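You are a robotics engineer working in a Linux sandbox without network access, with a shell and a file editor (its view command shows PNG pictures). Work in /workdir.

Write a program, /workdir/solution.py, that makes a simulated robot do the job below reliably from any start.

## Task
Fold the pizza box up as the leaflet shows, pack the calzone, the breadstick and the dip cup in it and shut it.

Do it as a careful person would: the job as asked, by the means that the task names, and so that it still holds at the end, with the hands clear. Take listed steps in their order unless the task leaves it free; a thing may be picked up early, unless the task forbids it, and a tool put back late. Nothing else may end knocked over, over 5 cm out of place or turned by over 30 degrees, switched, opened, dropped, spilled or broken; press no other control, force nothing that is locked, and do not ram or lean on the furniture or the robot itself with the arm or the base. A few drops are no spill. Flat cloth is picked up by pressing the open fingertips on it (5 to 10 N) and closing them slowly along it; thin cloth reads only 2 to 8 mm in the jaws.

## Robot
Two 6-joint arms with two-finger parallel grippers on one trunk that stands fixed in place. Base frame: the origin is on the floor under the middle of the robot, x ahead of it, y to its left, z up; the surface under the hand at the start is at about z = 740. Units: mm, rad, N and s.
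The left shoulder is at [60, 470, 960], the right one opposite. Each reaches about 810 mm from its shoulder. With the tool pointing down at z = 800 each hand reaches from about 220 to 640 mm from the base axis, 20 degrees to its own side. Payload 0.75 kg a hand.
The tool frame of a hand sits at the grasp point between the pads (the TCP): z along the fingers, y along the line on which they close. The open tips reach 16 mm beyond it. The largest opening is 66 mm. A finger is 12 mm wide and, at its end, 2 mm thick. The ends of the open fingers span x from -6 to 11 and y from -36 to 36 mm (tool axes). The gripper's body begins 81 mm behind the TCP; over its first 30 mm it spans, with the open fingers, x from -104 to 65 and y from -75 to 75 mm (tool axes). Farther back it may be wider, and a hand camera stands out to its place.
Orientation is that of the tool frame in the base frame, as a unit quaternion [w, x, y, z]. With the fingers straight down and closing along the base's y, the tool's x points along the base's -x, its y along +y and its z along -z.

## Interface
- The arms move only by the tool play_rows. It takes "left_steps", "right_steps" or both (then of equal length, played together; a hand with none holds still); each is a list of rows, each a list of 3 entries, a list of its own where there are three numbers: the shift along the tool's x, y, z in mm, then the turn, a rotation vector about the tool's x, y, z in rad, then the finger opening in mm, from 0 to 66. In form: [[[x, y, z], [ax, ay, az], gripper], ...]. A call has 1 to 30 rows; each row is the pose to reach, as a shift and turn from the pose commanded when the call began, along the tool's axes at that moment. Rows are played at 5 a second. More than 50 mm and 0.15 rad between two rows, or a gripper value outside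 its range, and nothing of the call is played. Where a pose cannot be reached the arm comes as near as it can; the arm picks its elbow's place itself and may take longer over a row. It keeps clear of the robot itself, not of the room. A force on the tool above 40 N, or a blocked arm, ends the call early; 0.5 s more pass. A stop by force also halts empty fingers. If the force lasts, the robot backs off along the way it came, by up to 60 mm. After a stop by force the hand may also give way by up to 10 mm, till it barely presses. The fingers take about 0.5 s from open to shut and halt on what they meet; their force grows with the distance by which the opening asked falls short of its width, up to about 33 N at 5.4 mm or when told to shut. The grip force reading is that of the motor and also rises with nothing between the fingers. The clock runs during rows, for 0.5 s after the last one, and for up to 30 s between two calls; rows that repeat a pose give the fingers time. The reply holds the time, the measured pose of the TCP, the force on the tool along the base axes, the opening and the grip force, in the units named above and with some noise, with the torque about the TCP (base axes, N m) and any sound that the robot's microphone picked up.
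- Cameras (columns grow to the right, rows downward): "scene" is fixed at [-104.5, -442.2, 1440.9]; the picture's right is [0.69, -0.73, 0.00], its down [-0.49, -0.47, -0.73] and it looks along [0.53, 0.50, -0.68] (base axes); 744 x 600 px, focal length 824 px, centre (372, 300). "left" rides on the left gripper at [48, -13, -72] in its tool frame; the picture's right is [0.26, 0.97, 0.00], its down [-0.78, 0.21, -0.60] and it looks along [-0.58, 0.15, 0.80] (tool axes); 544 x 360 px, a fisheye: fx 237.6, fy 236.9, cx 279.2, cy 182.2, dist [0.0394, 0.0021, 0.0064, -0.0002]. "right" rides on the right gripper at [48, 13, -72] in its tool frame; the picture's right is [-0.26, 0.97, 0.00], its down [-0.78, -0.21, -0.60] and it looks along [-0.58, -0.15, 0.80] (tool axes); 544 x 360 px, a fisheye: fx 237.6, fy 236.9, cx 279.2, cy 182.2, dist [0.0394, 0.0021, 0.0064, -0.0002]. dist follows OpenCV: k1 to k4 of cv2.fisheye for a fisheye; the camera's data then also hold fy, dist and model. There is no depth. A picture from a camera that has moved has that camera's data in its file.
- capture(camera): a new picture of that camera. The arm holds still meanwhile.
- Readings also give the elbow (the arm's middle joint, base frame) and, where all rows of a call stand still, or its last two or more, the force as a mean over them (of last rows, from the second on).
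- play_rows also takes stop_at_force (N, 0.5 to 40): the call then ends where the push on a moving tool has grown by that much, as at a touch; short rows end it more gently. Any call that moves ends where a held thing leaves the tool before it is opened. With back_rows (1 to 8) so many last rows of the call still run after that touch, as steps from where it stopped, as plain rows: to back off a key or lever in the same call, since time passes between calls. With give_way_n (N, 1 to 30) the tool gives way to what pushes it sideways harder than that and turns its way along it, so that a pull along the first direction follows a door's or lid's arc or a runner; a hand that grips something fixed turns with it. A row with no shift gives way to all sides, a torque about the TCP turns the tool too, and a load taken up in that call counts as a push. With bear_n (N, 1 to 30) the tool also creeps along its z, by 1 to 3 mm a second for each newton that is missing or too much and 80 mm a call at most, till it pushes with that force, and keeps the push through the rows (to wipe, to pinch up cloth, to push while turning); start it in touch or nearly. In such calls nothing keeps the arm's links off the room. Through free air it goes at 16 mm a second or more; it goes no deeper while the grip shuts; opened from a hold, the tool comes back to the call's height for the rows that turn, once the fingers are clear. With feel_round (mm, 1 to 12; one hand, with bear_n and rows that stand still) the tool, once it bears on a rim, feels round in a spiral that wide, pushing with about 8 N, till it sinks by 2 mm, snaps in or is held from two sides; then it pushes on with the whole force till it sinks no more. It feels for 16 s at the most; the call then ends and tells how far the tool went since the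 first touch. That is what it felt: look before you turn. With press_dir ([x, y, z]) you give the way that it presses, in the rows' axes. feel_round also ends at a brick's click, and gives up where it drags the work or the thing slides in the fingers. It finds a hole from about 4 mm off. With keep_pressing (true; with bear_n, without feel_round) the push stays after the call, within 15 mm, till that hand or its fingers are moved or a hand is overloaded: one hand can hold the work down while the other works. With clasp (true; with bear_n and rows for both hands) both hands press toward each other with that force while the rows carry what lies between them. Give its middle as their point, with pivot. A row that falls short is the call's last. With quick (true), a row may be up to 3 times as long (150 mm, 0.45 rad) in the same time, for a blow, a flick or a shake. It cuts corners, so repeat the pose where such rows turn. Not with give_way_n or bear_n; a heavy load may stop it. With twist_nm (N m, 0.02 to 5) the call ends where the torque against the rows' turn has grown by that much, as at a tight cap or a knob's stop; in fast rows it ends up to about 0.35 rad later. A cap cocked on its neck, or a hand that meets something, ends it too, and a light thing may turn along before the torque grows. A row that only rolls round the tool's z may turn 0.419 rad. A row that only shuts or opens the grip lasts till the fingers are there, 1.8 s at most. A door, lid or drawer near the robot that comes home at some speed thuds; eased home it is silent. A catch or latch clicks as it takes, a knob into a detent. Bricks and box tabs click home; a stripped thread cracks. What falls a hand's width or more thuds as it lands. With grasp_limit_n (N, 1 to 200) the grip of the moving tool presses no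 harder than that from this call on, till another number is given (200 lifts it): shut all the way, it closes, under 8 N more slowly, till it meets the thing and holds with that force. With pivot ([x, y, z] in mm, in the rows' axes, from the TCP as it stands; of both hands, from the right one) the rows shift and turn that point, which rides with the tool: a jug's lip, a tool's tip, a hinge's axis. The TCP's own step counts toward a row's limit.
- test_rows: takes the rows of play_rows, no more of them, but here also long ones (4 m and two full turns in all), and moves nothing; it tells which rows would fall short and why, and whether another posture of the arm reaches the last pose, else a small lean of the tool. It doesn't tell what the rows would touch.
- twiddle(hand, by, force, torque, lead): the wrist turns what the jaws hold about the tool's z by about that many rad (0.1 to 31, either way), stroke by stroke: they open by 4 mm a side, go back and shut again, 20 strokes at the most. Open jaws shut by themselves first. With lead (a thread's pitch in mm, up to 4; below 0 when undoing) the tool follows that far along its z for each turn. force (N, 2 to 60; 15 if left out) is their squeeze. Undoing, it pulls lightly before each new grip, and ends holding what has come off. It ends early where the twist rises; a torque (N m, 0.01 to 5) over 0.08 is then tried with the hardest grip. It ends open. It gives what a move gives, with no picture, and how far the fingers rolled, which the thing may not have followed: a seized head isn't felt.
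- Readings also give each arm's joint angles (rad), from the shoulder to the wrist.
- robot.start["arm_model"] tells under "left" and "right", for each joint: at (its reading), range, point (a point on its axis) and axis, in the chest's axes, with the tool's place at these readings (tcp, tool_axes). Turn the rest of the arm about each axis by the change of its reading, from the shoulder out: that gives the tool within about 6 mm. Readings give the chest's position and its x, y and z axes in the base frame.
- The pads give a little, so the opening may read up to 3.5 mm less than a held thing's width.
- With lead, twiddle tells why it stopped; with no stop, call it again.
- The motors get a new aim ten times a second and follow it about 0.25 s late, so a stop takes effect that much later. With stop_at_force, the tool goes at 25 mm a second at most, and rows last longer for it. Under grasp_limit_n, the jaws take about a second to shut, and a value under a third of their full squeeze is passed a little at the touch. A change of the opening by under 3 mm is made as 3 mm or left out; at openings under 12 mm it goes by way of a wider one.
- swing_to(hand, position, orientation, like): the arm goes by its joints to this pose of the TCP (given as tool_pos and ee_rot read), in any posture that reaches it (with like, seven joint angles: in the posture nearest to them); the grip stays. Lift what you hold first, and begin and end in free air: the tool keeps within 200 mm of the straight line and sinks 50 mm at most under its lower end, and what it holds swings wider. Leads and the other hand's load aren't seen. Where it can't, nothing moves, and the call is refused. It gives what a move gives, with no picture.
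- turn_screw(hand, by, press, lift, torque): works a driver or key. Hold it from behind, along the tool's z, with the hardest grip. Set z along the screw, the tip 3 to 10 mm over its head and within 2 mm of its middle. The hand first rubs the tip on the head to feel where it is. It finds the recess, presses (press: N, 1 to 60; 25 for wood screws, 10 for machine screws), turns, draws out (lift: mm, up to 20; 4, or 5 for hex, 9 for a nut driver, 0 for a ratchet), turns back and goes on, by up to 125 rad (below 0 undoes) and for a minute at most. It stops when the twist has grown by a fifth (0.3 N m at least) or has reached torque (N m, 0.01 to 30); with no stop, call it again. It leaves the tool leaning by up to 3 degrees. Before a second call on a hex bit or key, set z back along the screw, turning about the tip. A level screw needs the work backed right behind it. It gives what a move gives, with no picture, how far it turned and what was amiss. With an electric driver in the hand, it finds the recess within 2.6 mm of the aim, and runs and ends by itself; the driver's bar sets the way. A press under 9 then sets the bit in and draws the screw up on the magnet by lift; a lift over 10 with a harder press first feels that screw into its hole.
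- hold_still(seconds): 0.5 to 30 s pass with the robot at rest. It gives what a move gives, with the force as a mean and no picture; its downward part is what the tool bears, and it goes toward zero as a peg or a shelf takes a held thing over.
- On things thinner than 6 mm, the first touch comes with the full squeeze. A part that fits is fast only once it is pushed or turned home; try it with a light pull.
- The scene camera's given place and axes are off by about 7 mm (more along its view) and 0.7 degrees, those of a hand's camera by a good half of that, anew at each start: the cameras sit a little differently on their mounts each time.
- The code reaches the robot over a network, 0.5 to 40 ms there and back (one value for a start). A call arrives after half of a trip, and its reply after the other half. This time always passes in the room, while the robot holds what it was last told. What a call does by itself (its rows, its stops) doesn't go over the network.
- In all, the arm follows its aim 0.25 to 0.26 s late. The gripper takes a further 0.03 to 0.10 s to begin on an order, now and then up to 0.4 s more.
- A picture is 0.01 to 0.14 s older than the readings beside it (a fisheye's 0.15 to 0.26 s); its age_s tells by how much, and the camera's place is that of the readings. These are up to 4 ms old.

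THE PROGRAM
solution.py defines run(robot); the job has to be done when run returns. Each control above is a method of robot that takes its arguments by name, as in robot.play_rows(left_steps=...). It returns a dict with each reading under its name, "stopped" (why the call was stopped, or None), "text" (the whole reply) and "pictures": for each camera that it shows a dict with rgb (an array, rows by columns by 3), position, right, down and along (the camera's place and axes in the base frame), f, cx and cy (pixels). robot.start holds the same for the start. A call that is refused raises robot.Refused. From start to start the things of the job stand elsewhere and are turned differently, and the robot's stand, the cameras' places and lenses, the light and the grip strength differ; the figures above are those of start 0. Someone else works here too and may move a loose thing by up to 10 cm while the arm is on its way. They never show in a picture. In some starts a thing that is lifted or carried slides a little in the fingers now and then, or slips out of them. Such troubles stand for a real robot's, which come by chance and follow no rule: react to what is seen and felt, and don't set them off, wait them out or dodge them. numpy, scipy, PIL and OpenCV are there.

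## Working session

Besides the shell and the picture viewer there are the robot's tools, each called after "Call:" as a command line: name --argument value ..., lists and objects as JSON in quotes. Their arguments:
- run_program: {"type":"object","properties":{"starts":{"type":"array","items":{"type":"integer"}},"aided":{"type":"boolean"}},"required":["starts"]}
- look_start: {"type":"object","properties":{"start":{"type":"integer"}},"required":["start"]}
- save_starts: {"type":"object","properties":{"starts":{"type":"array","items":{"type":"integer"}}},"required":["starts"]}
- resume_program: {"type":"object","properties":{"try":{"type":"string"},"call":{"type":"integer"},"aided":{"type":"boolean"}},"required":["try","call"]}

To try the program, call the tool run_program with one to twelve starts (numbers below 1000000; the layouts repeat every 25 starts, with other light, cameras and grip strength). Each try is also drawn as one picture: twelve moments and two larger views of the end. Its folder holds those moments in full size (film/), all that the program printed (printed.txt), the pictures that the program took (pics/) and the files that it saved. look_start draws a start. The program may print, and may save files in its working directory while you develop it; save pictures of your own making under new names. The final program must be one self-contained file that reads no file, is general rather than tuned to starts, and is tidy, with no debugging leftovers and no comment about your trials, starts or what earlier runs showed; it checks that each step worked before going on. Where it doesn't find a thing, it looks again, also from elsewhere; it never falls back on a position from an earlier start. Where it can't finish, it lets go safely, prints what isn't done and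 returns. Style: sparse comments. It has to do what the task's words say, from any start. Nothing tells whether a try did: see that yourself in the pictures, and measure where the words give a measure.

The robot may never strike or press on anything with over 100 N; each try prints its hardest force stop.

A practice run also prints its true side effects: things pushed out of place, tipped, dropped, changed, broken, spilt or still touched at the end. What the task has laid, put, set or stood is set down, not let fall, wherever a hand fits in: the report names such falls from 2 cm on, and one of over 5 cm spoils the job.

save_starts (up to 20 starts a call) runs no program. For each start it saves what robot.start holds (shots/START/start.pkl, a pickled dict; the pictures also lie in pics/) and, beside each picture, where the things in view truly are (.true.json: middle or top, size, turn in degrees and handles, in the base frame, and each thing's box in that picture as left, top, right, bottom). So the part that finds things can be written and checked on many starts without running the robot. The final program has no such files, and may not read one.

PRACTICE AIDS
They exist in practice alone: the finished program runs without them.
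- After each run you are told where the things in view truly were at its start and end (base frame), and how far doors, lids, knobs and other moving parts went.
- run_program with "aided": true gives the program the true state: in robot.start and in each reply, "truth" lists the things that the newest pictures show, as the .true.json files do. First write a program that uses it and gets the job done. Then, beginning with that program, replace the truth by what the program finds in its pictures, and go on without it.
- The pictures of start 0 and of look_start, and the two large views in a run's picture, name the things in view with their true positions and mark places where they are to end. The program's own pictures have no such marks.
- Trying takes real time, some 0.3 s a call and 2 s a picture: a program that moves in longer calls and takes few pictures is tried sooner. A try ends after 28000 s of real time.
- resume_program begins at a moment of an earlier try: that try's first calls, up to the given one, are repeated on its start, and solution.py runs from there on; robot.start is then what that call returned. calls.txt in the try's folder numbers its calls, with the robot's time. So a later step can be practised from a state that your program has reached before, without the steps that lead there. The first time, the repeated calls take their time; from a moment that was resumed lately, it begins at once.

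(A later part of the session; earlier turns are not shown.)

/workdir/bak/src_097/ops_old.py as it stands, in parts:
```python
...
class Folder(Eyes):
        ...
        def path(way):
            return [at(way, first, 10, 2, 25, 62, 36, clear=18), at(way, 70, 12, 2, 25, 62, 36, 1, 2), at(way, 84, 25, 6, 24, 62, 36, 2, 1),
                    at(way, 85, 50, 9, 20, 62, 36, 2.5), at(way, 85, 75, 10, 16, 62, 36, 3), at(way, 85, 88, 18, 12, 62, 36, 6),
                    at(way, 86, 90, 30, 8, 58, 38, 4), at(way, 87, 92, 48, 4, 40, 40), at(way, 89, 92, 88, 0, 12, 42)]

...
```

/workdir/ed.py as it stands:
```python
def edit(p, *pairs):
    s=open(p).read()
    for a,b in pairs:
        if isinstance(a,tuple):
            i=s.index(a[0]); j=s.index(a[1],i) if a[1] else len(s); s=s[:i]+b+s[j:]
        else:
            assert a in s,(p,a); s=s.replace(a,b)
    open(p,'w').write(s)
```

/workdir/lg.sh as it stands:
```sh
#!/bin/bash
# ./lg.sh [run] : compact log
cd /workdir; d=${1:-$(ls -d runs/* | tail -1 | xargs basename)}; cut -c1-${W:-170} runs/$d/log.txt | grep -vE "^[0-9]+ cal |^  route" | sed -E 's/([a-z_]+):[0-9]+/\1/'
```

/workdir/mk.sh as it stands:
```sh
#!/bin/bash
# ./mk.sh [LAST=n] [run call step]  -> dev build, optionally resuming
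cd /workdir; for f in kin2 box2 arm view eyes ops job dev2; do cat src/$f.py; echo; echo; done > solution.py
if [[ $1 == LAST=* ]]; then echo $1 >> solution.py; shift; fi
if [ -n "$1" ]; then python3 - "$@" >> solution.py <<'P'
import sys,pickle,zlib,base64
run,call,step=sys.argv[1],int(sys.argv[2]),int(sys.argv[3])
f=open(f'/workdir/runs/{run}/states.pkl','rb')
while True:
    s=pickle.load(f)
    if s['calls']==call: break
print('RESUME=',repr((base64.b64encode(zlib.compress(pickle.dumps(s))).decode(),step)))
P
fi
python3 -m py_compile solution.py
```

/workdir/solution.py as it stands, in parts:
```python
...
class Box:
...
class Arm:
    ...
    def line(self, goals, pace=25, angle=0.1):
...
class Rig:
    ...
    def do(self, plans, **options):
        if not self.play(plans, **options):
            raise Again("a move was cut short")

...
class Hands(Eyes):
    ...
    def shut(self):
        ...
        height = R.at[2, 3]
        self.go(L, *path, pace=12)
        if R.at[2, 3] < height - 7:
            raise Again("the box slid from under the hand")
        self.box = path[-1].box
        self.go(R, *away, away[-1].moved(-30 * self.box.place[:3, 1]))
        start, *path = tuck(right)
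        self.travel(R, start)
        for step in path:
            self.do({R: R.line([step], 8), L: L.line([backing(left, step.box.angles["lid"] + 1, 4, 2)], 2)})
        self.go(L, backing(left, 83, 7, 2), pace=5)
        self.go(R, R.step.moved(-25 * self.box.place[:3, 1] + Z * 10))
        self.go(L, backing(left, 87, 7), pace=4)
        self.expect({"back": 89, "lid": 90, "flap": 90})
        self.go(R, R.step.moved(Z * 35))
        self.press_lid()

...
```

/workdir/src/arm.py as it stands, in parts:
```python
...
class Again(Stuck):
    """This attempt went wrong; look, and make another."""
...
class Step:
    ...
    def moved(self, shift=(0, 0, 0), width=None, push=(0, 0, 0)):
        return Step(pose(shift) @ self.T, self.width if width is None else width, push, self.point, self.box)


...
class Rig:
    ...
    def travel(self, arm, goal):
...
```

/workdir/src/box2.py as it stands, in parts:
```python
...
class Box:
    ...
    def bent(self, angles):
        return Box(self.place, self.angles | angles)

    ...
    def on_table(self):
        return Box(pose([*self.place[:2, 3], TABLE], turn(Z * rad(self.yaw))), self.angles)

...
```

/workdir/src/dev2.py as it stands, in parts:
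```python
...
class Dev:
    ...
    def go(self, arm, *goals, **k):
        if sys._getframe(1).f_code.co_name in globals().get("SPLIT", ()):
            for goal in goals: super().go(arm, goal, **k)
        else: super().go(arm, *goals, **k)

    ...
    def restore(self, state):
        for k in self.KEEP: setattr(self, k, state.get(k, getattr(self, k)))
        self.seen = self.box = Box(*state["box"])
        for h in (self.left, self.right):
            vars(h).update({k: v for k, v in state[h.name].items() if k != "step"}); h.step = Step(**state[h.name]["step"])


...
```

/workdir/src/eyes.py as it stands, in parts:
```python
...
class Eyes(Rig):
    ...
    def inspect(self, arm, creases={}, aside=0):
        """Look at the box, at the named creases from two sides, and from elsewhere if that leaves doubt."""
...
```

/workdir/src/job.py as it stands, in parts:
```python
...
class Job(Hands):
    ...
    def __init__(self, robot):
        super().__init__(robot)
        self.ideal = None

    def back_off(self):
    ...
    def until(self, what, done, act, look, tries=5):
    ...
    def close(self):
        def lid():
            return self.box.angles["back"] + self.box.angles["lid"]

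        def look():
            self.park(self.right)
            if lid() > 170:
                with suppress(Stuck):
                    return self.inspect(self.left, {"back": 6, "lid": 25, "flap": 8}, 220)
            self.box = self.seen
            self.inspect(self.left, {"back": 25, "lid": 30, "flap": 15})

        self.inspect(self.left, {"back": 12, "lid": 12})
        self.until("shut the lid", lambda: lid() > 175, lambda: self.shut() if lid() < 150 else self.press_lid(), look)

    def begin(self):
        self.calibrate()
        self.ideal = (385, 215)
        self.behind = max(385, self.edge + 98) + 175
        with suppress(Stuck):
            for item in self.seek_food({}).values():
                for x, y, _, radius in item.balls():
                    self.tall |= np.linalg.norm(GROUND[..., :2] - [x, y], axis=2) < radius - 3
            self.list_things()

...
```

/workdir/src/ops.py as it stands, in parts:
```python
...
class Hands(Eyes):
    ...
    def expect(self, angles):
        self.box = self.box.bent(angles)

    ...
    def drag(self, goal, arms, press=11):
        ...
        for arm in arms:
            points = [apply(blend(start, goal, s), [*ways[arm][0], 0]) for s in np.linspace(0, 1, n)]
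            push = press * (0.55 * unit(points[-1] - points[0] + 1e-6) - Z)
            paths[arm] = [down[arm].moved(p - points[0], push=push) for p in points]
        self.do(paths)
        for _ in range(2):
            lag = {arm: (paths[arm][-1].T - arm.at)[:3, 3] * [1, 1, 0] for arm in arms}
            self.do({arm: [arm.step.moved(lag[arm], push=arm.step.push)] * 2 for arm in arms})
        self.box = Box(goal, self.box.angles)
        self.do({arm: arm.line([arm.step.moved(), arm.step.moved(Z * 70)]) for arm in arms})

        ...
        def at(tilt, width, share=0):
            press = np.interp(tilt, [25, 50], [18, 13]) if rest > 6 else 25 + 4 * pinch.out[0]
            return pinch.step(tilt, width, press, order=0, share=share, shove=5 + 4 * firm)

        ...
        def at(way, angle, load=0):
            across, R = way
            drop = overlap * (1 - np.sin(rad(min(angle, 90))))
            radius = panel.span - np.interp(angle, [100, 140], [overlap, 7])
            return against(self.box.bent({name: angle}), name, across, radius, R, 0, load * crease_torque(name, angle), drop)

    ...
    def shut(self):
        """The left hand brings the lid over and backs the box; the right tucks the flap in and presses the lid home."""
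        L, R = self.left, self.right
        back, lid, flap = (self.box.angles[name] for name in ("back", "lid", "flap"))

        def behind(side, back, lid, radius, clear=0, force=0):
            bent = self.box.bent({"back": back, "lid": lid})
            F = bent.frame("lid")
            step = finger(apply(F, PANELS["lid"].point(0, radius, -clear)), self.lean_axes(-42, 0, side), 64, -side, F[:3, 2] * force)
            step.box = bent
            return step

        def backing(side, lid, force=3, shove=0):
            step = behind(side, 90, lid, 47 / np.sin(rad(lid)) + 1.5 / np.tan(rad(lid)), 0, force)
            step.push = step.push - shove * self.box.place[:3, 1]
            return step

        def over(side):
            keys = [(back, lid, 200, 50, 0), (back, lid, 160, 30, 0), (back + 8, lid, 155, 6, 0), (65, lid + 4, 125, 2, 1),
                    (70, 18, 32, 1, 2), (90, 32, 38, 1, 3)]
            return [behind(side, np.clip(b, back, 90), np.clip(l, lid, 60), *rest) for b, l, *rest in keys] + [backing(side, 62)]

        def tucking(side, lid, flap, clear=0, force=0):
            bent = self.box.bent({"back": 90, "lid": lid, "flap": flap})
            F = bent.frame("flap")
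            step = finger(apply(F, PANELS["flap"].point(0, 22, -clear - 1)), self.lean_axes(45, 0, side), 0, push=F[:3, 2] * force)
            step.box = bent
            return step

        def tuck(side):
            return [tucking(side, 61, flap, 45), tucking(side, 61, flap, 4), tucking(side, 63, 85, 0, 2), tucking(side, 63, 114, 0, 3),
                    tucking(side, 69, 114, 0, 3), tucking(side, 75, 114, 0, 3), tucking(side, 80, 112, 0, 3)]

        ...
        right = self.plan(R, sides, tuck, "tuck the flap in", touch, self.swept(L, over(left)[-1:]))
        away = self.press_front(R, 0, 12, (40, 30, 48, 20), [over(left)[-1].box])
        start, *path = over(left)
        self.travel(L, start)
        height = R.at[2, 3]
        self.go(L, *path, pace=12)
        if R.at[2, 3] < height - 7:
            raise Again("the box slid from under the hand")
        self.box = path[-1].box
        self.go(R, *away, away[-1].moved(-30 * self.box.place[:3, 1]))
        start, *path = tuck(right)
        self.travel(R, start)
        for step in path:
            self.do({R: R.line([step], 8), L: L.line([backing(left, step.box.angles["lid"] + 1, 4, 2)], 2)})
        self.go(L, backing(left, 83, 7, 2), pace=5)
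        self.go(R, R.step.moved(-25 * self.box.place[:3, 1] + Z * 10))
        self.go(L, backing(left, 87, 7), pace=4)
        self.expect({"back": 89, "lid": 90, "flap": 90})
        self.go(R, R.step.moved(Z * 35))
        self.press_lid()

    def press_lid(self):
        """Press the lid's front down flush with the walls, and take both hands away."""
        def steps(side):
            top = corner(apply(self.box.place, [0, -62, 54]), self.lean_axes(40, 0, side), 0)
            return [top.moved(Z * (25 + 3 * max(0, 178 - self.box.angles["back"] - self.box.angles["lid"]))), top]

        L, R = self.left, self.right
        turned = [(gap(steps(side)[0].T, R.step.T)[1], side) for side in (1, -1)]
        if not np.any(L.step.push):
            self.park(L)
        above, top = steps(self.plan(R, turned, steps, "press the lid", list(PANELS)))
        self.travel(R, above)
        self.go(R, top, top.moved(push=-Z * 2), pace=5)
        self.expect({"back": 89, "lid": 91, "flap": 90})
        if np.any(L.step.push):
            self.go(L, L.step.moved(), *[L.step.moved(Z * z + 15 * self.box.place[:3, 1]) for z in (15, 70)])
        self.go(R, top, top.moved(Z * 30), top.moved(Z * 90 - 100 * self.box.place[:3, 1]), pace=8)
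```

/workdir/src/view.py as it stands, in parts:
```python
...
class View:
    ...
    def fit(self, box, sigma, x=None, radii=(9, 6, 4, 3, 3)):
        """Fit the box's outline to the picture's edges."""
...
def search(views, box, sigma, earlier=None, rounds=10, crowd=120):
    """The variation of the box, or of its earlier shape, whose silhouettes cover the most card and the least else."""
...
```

```bash
cd /workdir && for r in 100_start322 100_start311 100_start324; do echo $r; W=150 ./lg.sh $r | awk '/###### 8/{f=1} f' | sed -E 's/ (cal|bre|dip)=\[[^]]*\]?//g' | grep -v plan | head -22; done; grep -n "== shut the lid" runs/100_*/log.txt
```

```text
100_start322
###### 8 shutting the lid call 561
565 inspect l 278/283 s6 d=[9,4] 0 ba=34/34 li=11/10
== shut the lid call 565 t 1881
567 glance r 52/52 s6 d=[6,0] -0 
  568 press_front R e[-1,-1,1] F[-7,-6,3] w29.9/0 
  569 press_front R e[0,-1,-2] F[-4,-3,14] w29.9/0
  573 shut L e[1,4,-1] F[-8,9,8] w66.1/2 fr=90 ba=90 li=61 nbe=90 fbe=90
  574 shut R e[1,1,2] F[8,5,-4] w29.9/0 @=425,42,0 fr=89 li=62
  576 shut R e[0,-1,1] F[-8,-6,3] w0.0/26 L e[-3,-4,-2] F[-4,4,3] w65.5/0 @=421,35,0
  577 shut R e[1,-1,0] F[-8,-9,3] w0.0/25 L e[-3,-3,-1] F[-5,6,5] w65.8/1 @=423,35,0 ba=86 li=69 fl=80 nbe=89 fbe=89
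  578 shut R e[7,-6,1] F[-7,-11,3] w0.0/26 L e[-2,-2,-1] F[-5,5,5] w65.8/1 @=424,34,1 ba=85 li=70 fl=101
  579 shut R e[5,-2,3] F[3,-2,3] w0.0/26 L e[-2,-2,1] F[-4,7,8] w66.1/1 li=72 fl=112
  580 shut R e[5,-1,4] F[3,-2,4] w0.0/26 L e[-1,-3,1] F[-6,6,8] w66.1/2 @=424,35,1 ba=86 li=77 fl=116 fw=89
  581 shut R e[4,0,4] F[2,-2,4] w0.0/26 L e[-2,-3,1] F[-5,4,8] w66.1/1 @=423,36,0 li=82 fl=118 dip=
  582 shut L e[-2,-3,2] F[0,4,10] w66.1/1 fl=117
  583 shut R e[1,1,1] F[9,6,-6] w0.0/26 ba=87 li=86 fl=91
  584 shut L e[-3,-2,-3] F[-1,0,5] w66.1/2 @=423,37,0 ba=88 li=92 fl=88
  585 shut R e[1,-1,0] F[-1,0,-6] w0.0/26 
  587 press_lid R e[-1,-1,-3] F[-1,-1,3] w0.0/26 li=93 fl=87 fbe=90
  588 press_lid L e[0,0,0] F[-1,-1,-6] w65.5/0 fl=86
  589 press_lid R e[0,1,0] F[8,6,-4] w0.0/26 nw=89
595 inspect l 379/456 s0 d=[8,5] 0 li=90/93
100_start311
###### 8 shutting the lid call 552
556 inspect l 286/287 s0 d=[1,-3] -0 ba=31/34 li=13/10
== shut the lid call 556 t 1950
558 glance r 41/42 s7 d=[0,-6] 0 
  559 press_front R e[0,-1,-1] F[-6,-7,3] w30.0/0 
  560 press_front R e[1,0,-2] F[-4,-5,14] w30.0/0 
  564 shut L e[2,4,0] F[-7,7,7] w66.0/0 fr=90 ba=90 li=62 nbe=90 fbe=90
  565 shut R e[2,1,0] F[7,7,-5] w30.0/0 @=387,101,1 fr=89
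  567 shut R e[1,-1,0] F[-6,-7,2] w0.0/26 L e[0,-3,-1] F[-4,3,4] w66.0/0 @=386,98,1
  568 shut R e[3,0,0] F[-8,-10,4] w0.0/26 L e[0,-2,-1] F[-5,5,5] w66.0/0 @=387,97,1 ba=86 li=70 fl=72 nbe=89 fbe=89
  569 shut R e[8,-5,1] F[-7,-14,4] w0.0/26 L e[1,-1,-1] F[-5,5,6] w66.0/0 @=389,97,2 ba=85 li=71 fl=98
  570 shut R e[7,-1,3] F[2,-3,5] w0.0/25 L e[1,-1,2] F[-5,6,10] w66.0/0 li=73 fl=109
  571 shut R e[6,-1,3] F[3,-2,3] w0.0/26 L e[1,-1,1] F[-3,4,8] w66.0/0 @=389,98,2 ba=86 li=78 fl=112 fw=89
  572 shut R e[5,0,3] F[2,-2,3] w0.0/26 L e[1,-1,1] F[-2,5,8] w66.0/0 @=388,99,2 ba=87 li=83
  573 shut L e[1,-1,2] F[-2,6,14] w66.0/0 fl=111
  574 shut R e[0,0,-1] F[8,7,-6] w0.0/26 @=388,99,1 li=87 fl=91
  575 shut L e[-1,0,-4] F[1,0,5] w66.0/0 @=386,100,2 ba=88 li=93 fl=86 fbe=90
  576 shut R e[0,-1,0] F[-1,1,-6] w0.0/26 to=89 li=95 fl=85
  578 press_lid R e[-1,-1,-3] F[1,0,3] w0.0/26 fbe=89
  579 press_lid L e[1,-1,0] F[0,0,-5] w62.0/0 li=94 nbe=90 fbe=90
  580 press_lid R e[0,1,2] F[8,7,-4] w0.0/26 ns=90 nw=89 fs=90
585 inspect l 355/438 s0 d=[2,-3] -1 li=88/94
100_start324
###### 8 shutting the lid call 589
594 inspect l 250/267 s3 d=[4,1] 0 ba=33/34 li=11/10
== shut the lid call 594 t 2051
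596 glance r 42/50 s6 d=[3,1] 0 
  597 press_front R e[0,1,0] F[-4,-6,4] w29.6/0 
  598 press_front R e[0,0,-3] F[-3,-3,14] w29.6/0 fr=90
  602 shut L e[-1,1,1] F[-4,3,6] w66.0/0 ba=90 li=59 nbe=90 fbe=90
  603 shut R e[2,1,3] F[8,6,-4] w29.6/0 fr=89 li=60 fw=87
  605 shut R e[0,-1,1] F[-6,-6,3] w0.0/26 L e[-2,-2,-1] F[-5,4,4] w66.0/0 @=378,94,-1 li=61
  606 shut R e[-2,-1,0] F[-7,-9,4] w0.0/26 L e[-2,-2,-2] F[-4,4,5] w66.0/0 li=65 fl=72
  607 shut R e[4,-2,4] F[-6,-12,4] w0.0/26 L e[-1,0,-3] F[-5,7,6] w66.0/0 @=380,94,-1 ba=86 li=70 fl=89 nbe=89 fbe=89 bre=
  608 shut R e[4,0,4] F[1,-2,4] w0.0/26 L e[0,1,1] F[-3,6,8] w66.0/0 @=380,94,0 ba=85 li=73 fl=99
  609 shut R e[3,0,3] F[2,-2,4] w0.0/26 L e[1,0,0] F[-3,5,9] w66.0/0 ba=86 li=78 fl=105 nw=89
  610 shut R e[3,1,3] F[2,-2,4] w0.0/26 L e[1,0,0] F[-2,3,6] w66.0/0 @=380,95,-1 ba=87 li=83 fl=108 fw=88
  611 shut L e[1,0,1] F[-2,4,12] w66.0/0 fl=106
  612 shut R e[1,1,0] F[7,8,-6] w0.0/26 li=86 fl=91
  613 shut L e[-1,0,-4] F[0,0,6] w66.0/0 li=92 fl=88
  614 shut R e[0,0,0] F[1,2,-6] w0.0/25 ba=88
  616 press_lid R e[-1,-1,-2] F[-2,-2,4] w0.0/26 @=380,95,0 li=93 fl=87 fbe=90
  617 press_lid L e[0,-1,-1] F[-1,0,-5] w66.0/0
  618 press_lid R e[0,2,0] F[8,7,-4] w0.0/25 
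623 inspect l 294/352 s1 d=[0,-1] -0 li=85/93
runs/100_start311/log.txt:592:== shut the lid call 556 t 1950
runs/100_start316/log.txt:733:== shut the lid call 687 t 2256
runs/100_start322/log.txt:594:== shut the lid call 565 t 1881
runs/100_start323/log.txt:698:== shut the lid call 662 t 2230
runs/100_start324/log.txt:623:== shut the lid call 594 t 2051
```

```bash
cd /workdir
./mk.sh 104_start321 595 8; echo 'MAXCALL=720' >> solution.py; echo 'FAULT=[1]' >> solution.py
python3 - <<'P'
from ed import edit
edit('solution.py', ('''        for step in path:
            self.do({R: R.line([step], 8), L:''','''        fault = FAULT and FAULT.pop()
        for step in path:
            self.do({R: R.line([start if fault else step], 8), L:'''))
P
sed -n '/def inspect/,/def list_things/p' src/eyes.py | head -60
```

```text
    def inspect(self, arm, creases={}, aside=0):
        """Look at the box, at the named creases from two sides, and from elsewhere if that leaves doubt."""
        names = [name for name in creases if creases[name] > 10 and name not in self.fixed]
        points = np.vstack([apply(self.box.frame(name), PANELS[name].rim[::2]) for name in names or ["base"]])
        points = np.vstack([points, apply(self.box.place, PANELS["base"].rim[::8])])
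        _, y, z = apply(inv(self.box.place), points).mean(0) * [0, 0.8, 1] + [0, aside, 270 - aside / 2.5]
        views, fits, count = [], [], 2 if names else 1
        for eye, enough in (((-110, y, z), 0.88), ((90, y - 20, z + 10), 0.85), ((-90, y + 70, z + 90), 0.8),
                            ((80, y - 90, z + 110), 0.75), ((-40, y - 40, z + 140), 0.7)):
            views.append(self.view(arm, points, apply(self.box.place, eye)))
            if len(views) < count:
                continue
            for shift in (8, 60 if len(views) == count else 120):
                fit = self.track(views[-count:], creases, shift, 1 + shift / 3)
                if fit.hits > 35 * count and fit.stray < 0.18:
                    fits.append((fit, views[-1]))
                fit, source = max(fits, key=lambda found: found[0].share, default=(None, None))
                if fit and fit.share > enough:
                    self.seen = self.box = fit.box.on_table()
                    self.map_table(source)
                    return
        raise Stuck("the box is not recognised")

    def footing(self, view, pixels):
        """The height of what a thing with this outline lies on: the box's floor, the board or the table."""
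        if np.abs(apply(inv(self.box.place), view.on_plane(pixels.mean(0), TABLE + 15))[:2]).max() < 85:
            return TABLE + CARD
        inside = cv2.fillConvexPoly(np.ones(view.red.shape, np.uint8), pixels.astype(np.int32), 0)
        ring = (np.abs(cv2.distanceTransform(inside, cv2.DIST_L2, 3) - 7) < 3) & (view.open > 0)
        return TABLE + BOARD * (np.mean(view.red[ring] > 0.35 * self.card_yellow) > 0.4)

    def paleness(self, view, pixels):
        """By how much an outline's inside is too pale for crust, as brightly lit card is."""
        inside = cv2.fillConvexPoly(np.zeros(view.red.shape, np.uint8), pixels.astype(np.int32), 1)
        return 2.5 * max(0, 1.29 - np.median(view.yellow[inside > 0]) / self.card_yellow)

    def find_food(self, view, foot=None, tolerance=0.18):
        """The calzone, the breadstick and the cup, as far as the picture shows them whole."""
        found, box = {}, view.silhouette(self.box)
        lid = (view.red > 0.4 * self.card_yellow + 3.5 * np.maximum(view.yellow - 4, 0)) & (view.bright > 110)
        crust = (view.yellow > 1.17 * self.card_yellow) & (view.yellow + view.red > 2.05 * self.card_yellow)
        for mask, height in ((lid, 25), (crust, 9)):
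            blobs = cv2.morphologyEx(mask.astype(np.uint8), cv2.MORPH_CLOSE, np.ones((3, 3), np.uint8))
            blobs = cv2.morphologyEx(blobs, cv2.MORPH_OPEN, np.ones((5, 5), np.uint8))
            for contour in cv2.findContours(blobs, cv2.RETR_EXTERNAL, cv2.CHAIN_APPROX_NONE)[0]:
                pixels = cv2.convexHull(contour)[:, 0].astype(float)
                if len(pixels) < 6 or sample(view.open, pixels[None]).min() < 0.5:
                    continue
                level = foot or self.footing(view, pixels)
                outline = view.on_plane(pixels, level + height)[:, :2].astype(np.float32)
                m = cv2.moments(outline)
                heading = 0.5 * np.arctan2(2 * m["mu11"], m["mu20"] - m["mu02"])
                R = turn(Z * heading)[:2, :2]
                low, high = (outline @ R).min(0), (outline @ R).max(0)
                middle = cv2.minEnclosingCircle(outline)[0] if mask is lid else R @ (low + high) / 2
                if np.linalg.norm(middle - view.camera[:2, 3]) > 300 or middle[0] < self.edge or middle[1] < -420:
                    continue
                doubt = 0 if mask is lid else self.paleness(view, pixels)
                on_box = sample(box, pixels.mean(0)[None, None]).any()
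                for name, (size, _) in FOOD.items():
```

Call:
resume_program --try "runs/104_start321" --call 595 --aided true

```text
start 321: the program ran to its end; ended at 1681 s after 128 calls; force stops 2, the hardest at 44 N; side effects: wp board was pushed out of place; picture: runs/106_start321/film.png
truly, at the start (base frame, mm): pizza box middle [435.0, 245.0, 741.0], turned -33.0 degrees; calzone middle [571.0, -77.0, 761.0], turned 101.0 degrees; pizza box inside top [436.0, 246.0, 743.0], turned -33.0 degrees; breadstick middle [486.0, -83.0, 760.0], turned 88.0 degrees; dip cup middle [407.0, -88.0, 762.0], turned 104.0 degrees; serving board middle [486.0, -83.0, 745.0], turned 94.0 degrees; pizza box inner wall middle [340.0, 99.0, 741.0], turned to 0.0 degrees (shut 90.0, open 0.0); pizza box wall top middle [355.0, 122.0, 741.0], turned to -0.0 degrees (shut 90.0, open 0.0); pizza box left front ear middle [277.0, 208.0, 741.0], turned to -0.0 degrees (shut 90.0, open 0.0); pizza box right front ear middle [465.0, 85.0, 741.0], turned to -0.0 degrees (shut 90.0, open 0.0); pizza box front wall middle [371.0, 147.0, 741.0], turned to -0.0 degrees (shut 90.0, open 0.0); pizza box left side middle [342.0, 306.0, 741.0], turned to 0.0 degrees (shut 90.0, open 0.0); pizza box right side middle [529.0, 183.0, 741.0], turned to 0.0 degrees (shut 90.0, open 0.0); pizza box left back ear middle [406.0, 404.0, 741.0], turned to 0.0 degrees (shut 90.0, open 0.0); pizza box back wall middle [500.0, 343.0, 741.0], turned to -0.0 degrees (shut 90.0, open 0.0); pizza box right back ear middle [593.0, 281.0, 741.0], turned to 0.0 degrees (shut 90.0, open 0.0)
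truly, at the end (base frame, mm): pizza box middle [385.0, 14.0, 741.0], turned 1.0 degrees; calzone middle [358.0, -13.0, 754.0], turned 93.0 degrees; pizza box inside top [385.0, 15.0, 743.0], turned 1.0 degrees; breadstick middle [431.0, 15.0, 753.0], turned 90.0 degrees; dip cup middle [360.0, 66.0, 755.0], turned 59.0 degrees; pizza box lid flap middle [384.0, 61.0, 950.0], turned to 60.6 degrees (shut 90.0, open 0.0); pizza box lid middle [384.0, 109.0, 864.0], turned to 55.8 degrees (shut 90.0, open 0.0); pizza box left lid wing middle [302.0, 88.0, 861.0], turned to 88.5 degrees (shut 90.0, open 0.0); pizza box right lid wing middle [466.0, 90.0, 861.0], turned to 89.1 degrees (shut 90.0, open 0.0); pizza box left back ear middle [326.0, 102.0, 767.0], turned to 87.0 degrees (shut 90.0, open 0.0); pizza box back wall middle [384.0, 121.0, 762.0], turned to 52.6 degrees (shut 90.0, open 0.0); pizza box right back ear middle [442.0, 104.0, 767.0], turned to 87.0 degrees (shut 90.0, open 0.0); pizza box left side middle [298.0, 12.0, 767.0], turned to 89.6 degrees (shut 90.0, open 0.0); pizza box right side middle [472.0, 15.0, 767.0], turned to 89.5 degrees (shut 90.0, open 0.0); pizza box wall top middle [386.0, -75.0, 792.0], turned to 92.2 degrees (shut 90.0, open 0.0); pizza box inner wall middle [386.0, -71.0, 767.0], turned to 87.0 degrees (shut 90.0, open 0.0)
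truly, parts that move: pizza box inner wall turns from 90 (shut) to 0 (open) degrees: 0 at the start, 0 to 88.1 on the way, 87 at the end; pizza box wall top turns from 90 (shut) to 0 (open) degrees: -0 at the start, -0 to 92.2 on the way, 92.2 at the end; pizza box left front ear turns from 90 (shut) to 0 (open) degrees: -0 at the start, -0 to 89.6 on the way, 89.6 at the end; pizza box right front ear turns from 90 (shut) to 0 (open) degrees: -0 at the start, -0 to 89.6 on the way, 89.6 at the end; pizza box front wall turns from 90 (shut) to 0 (open) degrees: -0 at the start, -0 to 89.8 on the way, 89.5 at the end; pizza box left side turns from 90 (shut) to 0 (open) degrees: 0 at the start, 0 to 89.6 on the way, 89.6 at the end; pizza box right side turns from 90 (shut) to 0 (open) degrees: 0 at the start, 0 to 89.5 on the way, 89.5 at the end; pizza box left back ear turns from 90 (shut) to 0 (open) degrees: 0 at the start, 0 to 97.1 on the way, 87 at the end
!! 652 shut the lid a move was cut short
!! 667 shut the lid the box slid from under the hand
!! 702 shut the lid a move was cut short
!! 718 shut the lid the box slid from under the hand
STUCK in shutting the lid 
723 calls 446 s @=385,14,1 fr=90 to=92 in=87 ba=53 li=56 fl=61 ns=90 nfe=90 nbe=87 nw=88 fs=90 ffe=90 fbe=87 fw=89 cal=[358,-13,754,93,0] bre=[431,15,753,90,0] dip=[360,66,755,59,0] ser=[493,-127,745,97,0]
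```

```bash
cd /workdir && W=150 ./lg.sh | sed -E 's/ (cal|bre|dip)=\[[^]]*\]?//g' | grep -v plan | head -70
```

```text
###### 8 shutting the lid call 595
599 inspect l 218/257 s4 d=[-2,1] -0 ba=23/24 li=21/21
599 inspect l 218/257 s4 d=[-2,1] -0 ba=23/24 li=21/21
601 inspect l 229/264 s4 d=[-2,1] -0 ba=22/24 li=22/21
== shut the lid call 601 t 22
603 glance r 33/33 s6 d=[-5,0] -0 
  604 press_front R e[0,-1,0] F[-5,-6,3] w29.6/0 
  605 press_front R e[0,-1,-2] F[-2,-2,13] w29.6/0 
  609 shut L e[0,2,-4] F[-6,6,5] w65.8/0 @=381,90,0 fr=90 ba=90 li=65 nbe=90 fbe=90
  610 shut R e[1,-1,0] F[6,7,-4] w29.6/0 @=380,88,0 fr=89 li=64
  612 shut R e[-1,0,1] F[-4,-4,0] w0.0/24 L e[0,-3,-3] F[-3,3,4] w65.8/0 @=380,85,0
  613 shut R e[-1,0,1] F[-4,-4,2] w0.0/24 L e[-1,-3,-1] F[-6,4,4] w65.9/1 li=65
  614 shut R e[-1,0,1] F[-3,-4,2] w0.0/25 L e[0,-4,-2] F[0,2,4] w65.8/0 @=380,84,0
  615 shut R e[-1,0,1] F[-4,-3,2] w0.0/24 L e[0,-5,1] F[0,1,5] w65.9/1 @=380,83,-1 li=68
  616 shut R e[-1,1,1] F[-3,-4,1] w0.0/24 L e[-1,-5,0] F[0,2,5] w65.9/2 li=75
  617 shut R e[-1,1,1] F[-4,-3,1] w0.0/24 L e[-1,-5,1] F[1,0,6] w66.0/1 li=79
  618 shut L e[-1,-5,0] F[1,-1,6] w66.0/1 li=82 fl=62
  619 shut R e[2,-1,2] F[7,8,-4] w0.0/24 li=83 fl=60
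  620 shut L e[-1,-4,1] F[0,-1,10] w66.0/1 fr=90 li=85 fl=51
  621 shut R e[1,-2,0] F[1,1,-5] w0.0/24 fl=50
  623 press_lid R e[1,1,2] F[0,-2,7] w0.0/24 fr=89 ba=87 li=91 fl=13 nbe=89 fbe=89
  624 press_lid L e[2,-1,1] F[0,0,-5] w65.8/0 ba=88 fl=10
  625 press_lid R e[1,-1,-1] F[7,7,-3] w0.0/25 @=380,82,-1 ba=65 li=57 fl=37 nbe=88 fbe=88
630 inspect l 146/216 s4 d=[-3,17] 0 ba=75/53 li=33/56 fl=90/37
630 inspect l 136/210 s4 d=[-3,17] 0 ba=75/53 li=34/56 fl=90/37
632 inspect l 207/254 s4 d=[-3,19] 1 ba=78/53 li=29/56 fl=63/37
== shut the lid call 632 t 156
634 glance r 30/51 s7 d=[-4,19] 0 ba=79/53 li=30/56 fl=63/37
636 inspect r 70/120 s6 d=[-5,16] -0 ba=77/53 li=29/56 fl=63/37
636 inspect r 70/121 s6 d=[-5,16] -0 ba=77/53 li=29/56 fl=63/37
638 inspect r 42/66 s1 d=[-5,2] 0 ba=76/53 li=28/56 fl=63/37
638 inspect r 39/64 s2 d=[-5,2] 0 ba=78/53 li=29/56 fl=63/37
640 inspect r 44/93 s9 d=[-4,23] -1 ba=80/53 li=29/56 fl=62/37
640 inspect r 46/96 s9 d=[-4,23] -1 ba=80/53 li=29/56 fl=62/37
642 inspect r 99/159 s6 d=[-4,17] 1 ba=79/53 li=30/56 fl=63/37
642 inspect r 105/145 s7 d=[-3,7] 1 ba=78/53 li=29/56 fl=63/37
644 inspect r 34/90 s9 d=[-4,21] 1 ba=79/53 li=30/56 fl=63/37
  646 press_front R e[-1,-1,0] F[-5,-6,3] w30.0/0 ba=53 li=56 nbe=87 fbe=87
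  647 press_front R e[0,-1,-4] F[2,2,10] w29.9/0 
  STOP shut stopped in row 17 (left hand): the force on the tool passed its limit at 40 N (the readings are from after the [-1.  1.  1.] [-1.  0.
  652 shut R e[-2,-1,-4] F[4,5,5] w29.9/0 ba=54 li=64 fl=42 fbe=88
  652 shut L e[1,-1,2] F[3,0,-2] w65.8/0 
!! Again a move was cut short
  653 back_off R e[0,0,0] F[-5,-7,3] w43.9/0 @=380,81,-1 fbe=87
  654 back_off R e[0,0,1] F[7,7,-3] w43.9/0 @=379,79,-1
659 inspect l 154/224 s3 d=[-1,4] 0 ba=63/53 li=43/56 fl=59/42
659 inspect l 158/223 s3 d=[-1,3] 0 ba=62/53 li=44/56 fl=61/42
661 inspect l 244/284 s3 d=[-2,2] 0 ba=55/53 li=53/56 fl=47/42
== shut the lid call 661 t 252
663 glance r 33/34 s6 d=[-5,2] -0 
  664 press_front R e[0,-1,0] F[-6,-5,3] w29.9/0 ba=53 li=56
  665 press_front R e[0,0,-2] F[-1,0,14] w29.9/0 
  667 shut L e[0,-2,0] F[-6,6,6] w65.8/0 @=378,22,3 to=92 ba=60 li=61 nbe=97 fbe=97
!! Again the box slid from under the hand
  668 back_off L e[1,0,0] F[-5,5,4] w65.5/0 @=379,21,3 ba=61 nbe=96
  669 back_off L e[0,0,1] F[1,-1,-6] w65.8/0 ba=52 li=56 nbe=87 fbe=87
  670 back_off R e[-1,-1,-2] F[1,2,2] w43.9/0 
  671 back_off R e[1,3,2] F[7,6,-3] w43.9/0 ser=[493,-127,745,97,0]
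676 inspect l 216/273 s6 d=[-8,34] 1 ba=91/52 li=17/56 fl=50/42
676 inspect l 128/200 s7 d=[8,-17] 1 ba=42/52 li=60/56 fl=64/42
678 inspect l 214/276 s4 d=[-7,26] -1 ba=85/52 li=22/56 fl=48/42
678 inspect l 196/296 s6 d=[-4,3] -1 ba=75/52 li=26/56 fl=47/42
680 inspect l 240/297 s4 d=[-6,31] 1 ba=86/52 li=23/56 fl=49/42
== carry to [385. 100.] left near side call 680
683 glance l 66/82 s10 d=[-5,30] -0 ba=86/52 li=23/56
  684 take_wall L e[-1,1,-1] F[-4,9,4] w24.0/0 
  685 take_card L e[-1,1,-1] F[-2,6,5] w1.9/31 @=377,21,3 li=55
  686 carry L e[-1,0,-1] F[6,-15,-4] w1.9/31 @=387,67,0 ns=90
  687 carry L e[1,0,1] F[0,-1,-5] w23.9/0
689 inspect l 56/89 s8 d=[-3,25] -1 ba=85/52 li=22/55
```

```bash
cd /workdir
python3 - <<'P'
import glob,re
for f in sorted(glob.glob('runs/0[89]*/log.txt')+glob.glob('runs/1*/log.txt')):
    L=[l for l in open(f) if re.match(r'\s+\d+ shut:\d+ L e',l)]
    if len(L)<3: continue
    out=[]
    for l in L[-2:]:
        m=re.search(r'L e\[(.*?)\] F\[(.*?)\]',l); li=re.search(r'li=(\d+)',l)
        out.append((eval(m[1])[2],eval(m[2])[2],li and int(li[1])))
    print(f.split('/')[1][:14],out,'sink',3.3+out[0][0]-out[1][0], end=' | ' if 0 else '\n')
P
```

```text
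080_start14 [(2, 14, 83), (-4, 7, 93)] sink 9.3
080_start15 [(2, 12, 82), (-3, 5, 90)] sink 8.3
080_start22 [(3, 15, 82), (-5, 6, 94)] sink 11.3
080_start4 [(2, 13, 82), (-4, 6, 92)] sink 9.3
081_start1 [(2, 14, 83), (-4, 6, 93)] sink 9.3
081_start11 [(3, 15, None), (-3, 5, 92)] sink 9.3
081_start2 [(1, 13, None), (-4, 6, 93)] sink 8.3
081_start24 [(2, 16, 83), (-3, 5, 92)] sink 8.3
081_start5 [(2, 11, None), (-1, 6, 90)] sink 6.3
081_start7 [(1, 14, 84), (-4, 8, 93)] sink 8.3
087_start10 [(2, 14, None), (-2, 5, 91)] sink 7.3
087_start12 [(2, 14, None), (-5, 6, 93)] sink 10.3
087_start13 [(3, 15, None), (-3, 7, 93)] sink 9.3
087_start16 [(3, 14, 82), (-3, 6, 92)] sink 9.3
087_start17 [(2, 12, 84), (-3, 6, 92)] sink 8.3
087_start18 [(2, 15, 84), (-4, 7, 94)] sink 9.3
087_start19 [(3, 11, None), (-3, 5, 92)] sink 9.3
087_start3 [(4, 12, None), (-3, 6, 92)] sink 10.3
087_start6 [(3, 15, None), (-3, 5, 91)] sink 9.3
087_start8 [(2, 14, 83), (-3, 5, 92)] sink 8.3
087_start9 [(2, 14, None), (-3, 4, 92)] sink 8.3
088_start28 [(2, 14, 83), (-3, 5, 92)] sink 8.3
088_start31 [(3, 13, 81), (-3, 5, 90)] sink 9.3
088_start45 [(2, 11, 83), (-4, 5, 92)] sink 9.3
088_start47 [(2, 12, None), (-4, 4, 92)] sink 9.3
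091_start20 [(2, 14, 81), (-4, 6, 91)] sink 9.3
091_start21 [(4, 15, None), (-2, 5, 92)] sink 9.3
091_start23 [(4, 14, 81), (-1, 5, 89)] sink 8.3
091_start26 [(2, 12, None), (-3, 4, 92)] sink 8.3
091_start29 [(2, 12, None), (-2, 6, 92)] sink 7.3
091_start30 [(2, 14, 82), (-3, 5, 91)] sink 8.3
091_start39 [(2, 14, None), (-3, 6, 92)] sink 8.3
091_start40 [(3, 15, None), (-3, 6, 92)] sink 9.3
091_start45 [(2, 13, 82), (-4, 5, 92)] sink 9.3
091_start49 [(1, 12, 84), (-3, 6, 92)] sink 7.3
094_start200 [(2, 14, None), (-3, 6, 92)] sink 8.3
094_start202 [(2, 15, None), (-5, 5, 93)] sink 10.3
094_start206 [(2, 14, None), (-4, 5, 92)] sink 9.3
094_start209 [(2, 14, None), (-2, 5, 91)] sink 7.3
094_start210 [(3, 14, 82), (-1, 6, 90)] sink 7.3
094_start212 [(3, 14, None), (-4, 5, 92)] sink 10.3
094_start213 [(2, 14, None), (-3, 6, 94)] sink 8.3
094_start216 [(2, 15, None), (-3, 8, 94)] sink 8.3
094_start221 [(2, 12, 83), (-3, 5, 92)] sink 8.3
094_start222 [(3, 13, 82), (-4, 6, 94)] sink 10.3
095_start203 [(3, 14, None), (-3, 6, 92)] sink 9.3
095_start207 [(2, 13, 83), (-2, 5, 91)] sink 7.3
095_start208 [(2, 14, None), (-3, 5, 92)] sink 8.3
095_start211 [(2, 15, 83), (-4, 5, 92)] sink 9.3
095_start214 [(2, 14, 83), (-4, 5, 93)] sink 9.3
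095_start215 [(2, 15, 81), (-5, 4, 93)] sink 10.3
095_start217 [(3, 16, 83), (-3, 7, 93)] sink 9.3
095_start218 [(2, 14, 84), (-2, 6, 93)] sink 7.3
095_start219 [(2, 11, None), (-3, 5, 91)] sink 8.3
095_start224 [(2, 15, 83), (-4, 6, 93)] sink 9.3
100_start311 [(2, 14, None), (-4, 5, 93)] sink 9.3
100_start316 [(2, 12, None), (-4, 4, 92)] sink 9.3
100_start322 [(2, 10, None), (-3, 5, 92)] sink 8.3
100_start323 [(2, 12, None), (-4, 6, 92)] sink 9.3
100_start324 [(1, 12, None), (-4, 6, 92)] sink 8.3
104_start321 [(0, 0, None), (0, 0, None)] sink 3.3
105_start321 [(2, 11, 84), (-3, 5, 93)] sink 8.3
106_start321 [(1, 1, None), (-1, 5, 61)] sink 5.3
```

```bash
cd /workdir && grep -n "seen" src/{eyes,job,ops,dev2,view,arm}.py | grep "self.seen" ; python3 - <<'P'
from ed import edit
edit('src/ops.py',
('''        back, lid, flap = (self.box.angles[name] for name in ("back", "lid", "flap"))

        def behind(''', '''        back, lid, flap = min(self.box.angles["back"], 40), min(self.box.angles["lid"], 25), self.box.angles["flap"]
        inward, self.sprung = self.box.place[:3, 1], self.box

        def behind('''),
('step.push = step.push - shove * self.box.place[:3, 1]', 'step.push = step.push - shove * inward'),
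(('            keys = [(back, lid, 200', '        def tucking('), '''            keys = [(back, lid, 200, 50), (back, lid, 160, 30), (back + 8, lid, 155, 6), (65, lid + 4, 125, 2, 1),
                    (70, 18, 32, 1, 2), (90, 32, 38, 1, 3)]
            return [behind(side, *key) for key in keys] + [backing(side, 62)]

'''),
(('        self.box = path[-1].box\n', '    def press_lid('), '''        self.box = path[-1].box
        self.sprung = self.box.bent({"back": 48, "lid": 42})
        self.go(R, *away, away[-1].moved(-30 * inward))
        start, *path = tuck(right)
        for further in (0, 4, 8):
            self.travel(R, start)
            for step in path:
                following = backing(left, step.box.angles["lid"] + 1, 4, 2)
                self.do({R: R.line([step.moved(further * inward, push=step.push)], 8), L: L.line([following], 2)})
            self.go(L, backing(left, 83, 7, 2), pace=5)
            height = L.at[2, 3]
            self.go(R, R.step.moved(Z * 10 - 25 * inward))
            self.go(L, backing(left, 87, 7), pace=4)
            # The lid sinks only if its flap is inside the wall.
            tucked = L.at[2, 3] < height - 5
            if tucked:
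                break
            self.go(R, R.step.moved(Z * 20 - 60 * inward))
            self.go(L, backing(left, 62), pace=4)
        self.expect({"back": 89, "lid": 90, "flap": 90})
        if not tucked:
            raise Again("the flap stays outside")
        self.go(R, R.step.moved(Z * 35))
        self.press_lid()

'''))
edit('src/job.py', (('            if lid() > 170:\n', '        self.inspect(self.left, {"back": 12, "lid": 12})'), '''            if lid() > 170:
                with suppress(Stuck):
                    self.inspect(self.left, {"back": 6, "lid": 25, "flap": 8}, 220)
                    if lid() > 160:
                        return
            self.box = self.sprung
            self.inspect(self.left, {"back": 15, "lid": 20, "flap": 15})

'''),
('''        self.inspect(self.left, {"back": 12, "lid": 12})
        self.until("shut the lid", lambda: lid() > 175, lambda: self.shut() if lid() < 150''', '''        self.inspect(self.left, {"back": 12, "lid": 12})
        self.sprung = self.box
        self.until("shut the lid", lambda: lid() > 175, lambda: self.shut() if lid() < 150'''))
edit('src/eyes.py', ('self.seen = self.box = fit.box.on_table()', 'self.box = fit.box.on_table()'))
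edit('src/dev2.py', ('self.seen = self.box = Box', 'self.box = Box'))
P
grep -n "self.seen\|sprung" src/{eyes,job,ops,dev2,view,arm}.py; sed -n 1,75p src/eyes.py
```

```text
src/eyes.py:22:        self.fixed, self.card_yellow, self.seen, self.handled = {}, 60, None, set()
src/eyes.py:138:        x = search(views, self.box, sigma, self.seen, crowd=110 + 2 * shift) if sigma.max() > 5 else None
src/eyes.py:170:                    self.seen = self.box = fit.box.on_table()
src/job.py:198:            self.box = self.seen
src/dev2.py:156:        self.seen = self.box = Box(*state["box"])
src/eyes.py:22:        self.fixed, self.card_yellow, self.seen, self.handled = {}, 60, None, set()
src/eyes.py:138:        x = search(views, self.box, sigma, self.seen, crowd=110 + 2 * shift) if sigma.max() > 5 else None
src/job.py:200:            self.box = self.sprung
src/job.py:204:        self.sprung = self.box
src/ops.py:565:        inward, self.sprung = self.box.place[:3, 1], self.box
src/ops.py:606:        self.sprung = self.box.bent({"back": 48, "lid": 42})
READING_ERRORS = np.tile([0.025, 0.02, 0.02, 0.05, 0.05, 0.05, 5, 5, 5, 0.008, 0.008, 0.008], 2)
SURVEY = [(0, 0, 350, 0), (90, -110, 250, 60), (90, 110, 300, 130), (-110, 120, 230, 180),
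          (-120, -20, 330, 240), (-60, -130, 240, 300), (20, 30, 200, 200)]
BOARD = 10
FOOD = {"dip cup": ((54, 54), (-26, 46)), "calzone": ((86, 48), (-30, -27)), "breadstick": ((103, 28), (40, 0))}


class Item(namedtuple("Item", "foot heading size misfit")):
    def balls(self):
        """Spheres that cover the thing, as rows of centre and radius."""
        along = turn(Z * rad(self.heading))[:, 0] * (self.size[0] - self.size[1])
        return np.array([(*(self.foot + s * along + Z * 10), self.size[1] / 2) for s in np.linspace(-0.5, 0.5, 5)])


class Eyes(Rig):
    """Keeps track of the box and of the table around it, through the hand cameras."""

    def __init__(self, robot):
        super().__init__(robot)
        self.bare = np.full(GROUND.shape[:2], 0.6)
        self.edge, self.things, self.tall = 0, np.empty((0, 3)), np.zeros(GROUND.shape[:2], bool)
        self.fixed, self.card_yellow, self.seen, self.handled = {}, 60, None, set()

    def snap(self, arm):
        return View(self.robot.capture(camera=arm.name)["pictures"][arm.name], arm, self.other(arm))

    def view(self, arm, points, eye, roll=None):
        """A picture of the points from near the given place, past the fingers."""
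        target, home = points.mean(0), np.array([380, 0.5 * arm.chain.shoulder[1], max(eye[2], 980)]) - eye
        other = self.other(arm)
        centres, radii = other.balls(other.aim, other.step.width)
        ways = []
        for pull in (0, 50, 100, 170, 250):
            at = eye + home * pull / max(np.linalg.norm(home), 250)
            rays, to_arm = points - at, centres - at
            rays /= np.linalg.norm(rays, axis=1)[:, None]
            unhidden = np.all(np.sum(to_arm ** 2, 1) - (rays @ to_arm.T) ** 2 > radii ** 2, 1)
            for spin in range(0, 360, 20):
                for aside in (0, -22, 22):
                    R = axes(target - at, Y) @ turn(Z * rad(spin)) @ turn(X * rad(aside)) @ turn(Y * rad(11))
                    x, y, z = (rays @ R).T
                    seen = np.mean(unhidden & (np.abs(deg(np.arctan2(-x, z)) - 11) < 18) & (np.abs(y) < 0.8))
                    twist = gap(pose(R=R), arm.step.T)[1] / 12 if roll is None else abs((spin - roll + 180) % 360 - 180) / 60
                    ways.append((pull / 250 + abs(aside) / 200 + twist - seen, Step(pose(at - R @ arm.eye, R), 66)))
        step = self.choose(arm, ways, lambda step: [step], beside=None if np.any(other.step.push) else NOTHING)
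        if step is None:
            raise Stuck(f"the {arm.name} arm finds no place to look from")
        self.travel(arm, step)
        return self.snap(arm)

    def map_table(self, view):
        """Note where the table is bare, and from that its front edge and the things on it."""
        pale = (view.clear > 0) & (view.bright > 90) & (view.yellow < 25) & (view.red < 25)
        if pale.sum() < 500:
            return
        tint = np.median(view.yellow[pale]) + np.interp(view.bright, [80, 170], [20, 13])
        table = (view.yellow < tint) & (view.red < tint + 6) & (view.bright > 48)
        shown = view.open * (1 - cv2.dilate(view.silhouette(self.box), np.ones((11, 11), np.uint8)))
        pixels = view.project(GROUND)
        steep = np.linalg.norm(GROUND - view.camera[:3, 3], axis=2) < 2.1 * (view.camera[2, 3] - TABLE)
        self.bare += 0.4 * steep * (sample(shown, pixels) > 0.99) * (sample(table.astype(np.float32), pixels) - self.bare)
        ahead = np.abs(GROUND[0, :, 1] - 150) < 300
        self.edge = GROUND[np.argmin(np.cumsum(np.mean(self.bare[:, ahead] - 0.55, 1))), 0, 0] + 4
        self.list_things()

    def list_things(self):
        taken = ((self.bare < 0.3) & (GROUND[..., 0] > self.edge + 20) | self.tall).astype(np.uint8)
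        for contour in cv2.findContours(cv2.morphologyEx(taken, cv2.MORPH_CLOSE, np.ones((3, 3), np.uint8)),
                                        cv2.RETR_EXTERNAL, cv2.CHAIN_APPROX_NONE)[0]:
            cv2.fillPoly(taken, [contour], 1)
        taken = cv2.morphologyEx(cv2.morphologyEx(taken, cv2.MORPH_OPEN, np.ones((3, 3), np.uint8)), cv2.MORPH_CLOSE, np.ones((5, 5), np.uint8))
        heights = np.minimum(10 * cv2.distanceTransform(taken, cv2.DIST_L2, 3) - 8 + 30 * self.tall, 28)[taken > 0]
        self.things = GROUND[taken > 0]
        self.loose = np.column_stack([self.things[:, :2], TABLE + heights, np.full(len(heights), 7)])[::2]
```

```bash
cd /workdir && python3 - <<'P'
from ed import edit
edit('src/eyes.py', ('                    self.box = fit.box.on_table()\n                    self.map_table', '                    self.seen = self.box = fit.box.on_table()\n                    self.map_table'))
edit('src/dev2.py', ('        self.box = Box(*state["box"])', '        self.seen = self.box = Box(*state["box"])'))
edit('src/ops.py', ('inward, self.sprung = self.box.place[:3, 1], self.box', 'inward = self.box.place[:3, 1]'))
edit('src/job.py', (('''        self.inspect(self.left, {"back": 12, "lid": 12})
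        self.sprung''', '    def begin('), '''        def act():
            self.sprung = self.box
            if lid() < 150:
                self.shut()
            else:
                self.press_lid()

        self.inspect(self.left, {"back": 12, "lid": 12})
        self.until("shut the lid", lambda: lid() > 175, act, look)

'''),
('''            if lid() > 170:
                with suppress(Stuck):
                    self.inspect(self.left, {"back": 6''', '''            if lid() > 170:
                with suppress(Stuck):
                    self.inspect(self.left, {"back": 6'''),
('        self.ideal = None\n', '        self.ideal = self.sprung = None\n'))
P
git diff --no-index --stat bak/src_097/eyes.py src/eyes.py | tail -1; grep -n "self.seen\|sprung" src/{eyes,job,ops}.py
./mk.sh 104_start321 595 8; echo 'MAXCALL=720' >> solution.py; echo 'FAULT=[1]' >> solution.py
python3 - <<'P'
from ed import edit
edit('solution.py', ('''            self.travel(R, start)
            for step in path:''','''            self.travel(R, start)
            fault = FAULT and FAULT.pop()
            for step in path:'''), ('R.line([step.moved(further * inward, push=step.push)], 8)', 'R.line([step.moved((further - 22 * bool(fault)) * inward, push=step.push)], 8)'))
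P
sed -n 128,150p src/eyes.py
```

```text
src/eyes.py:22:        self.fixed, self.card_yellow, self.seen, self.handled = {}, 60, None, set()
src/eyes.py:138:        x = search(views, self.box, sigma, self.seen, crowd=110 + 2 * shift) if sigma.max() > 5 else None
src/eyes.py:170:                    self.seen = self.box = fit.box.on_table()
src/job.py:9:        self.ideal = self.sprung = None
src/job.py:200:            self.box = self.sprung
src/job.py:204:            self.sprung = self.box
src/ops.py:606:        self.sprung = self.box.bent({"back": 48, "lid": 42})
                    view.camera = view.placed(view.arm.offset, view.arm.mount)
                    self.map_table(view)
                self.card_yellow = np.median([view.level for view, _ in sights if view.arm is self.right])
                return
        raise Stuck("the flat box is not found")

    def track(self, views, creases={}, shift=4, yaw=1.5):
        """Fit the box to pictures; creases tells by how much those just worked on may be off."""
        creases = {name: 2.5 for name, angle in self.box.angles.items() if abs(angle) > 5} | creases
        sigma = spread(shift, yaw, creases={name: off for name, off in creases.items() if name not in self.fixed})
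        x = search(views, self.box, sigma, self.seen, crowd=110 + 2 * shift) if sigma.max() > 5 else None
        fits = [view.fit(self.box, sigma, x) for view in views]
        if sigma[6:].max() > 10:
            fits = [view.fit(self.box, sigma, x) for view, x in zip(views, rescan(views, self.box, sigma, fits))]
        return merged(self.box, fits, sigma)

    def glance(self, arm):
        """Check the box's place from where the hand is."""
        fit = self.track([self.snap(arm)])
        if fit.share < 0.7 and fit.shown > 15 or fit.stray > 0.18:
            self.inspect(arm)
        elif fit.hits > 25:
            self.box = Box(fit.box.on_table().place, self.box.angles)bash: git: command not found
```

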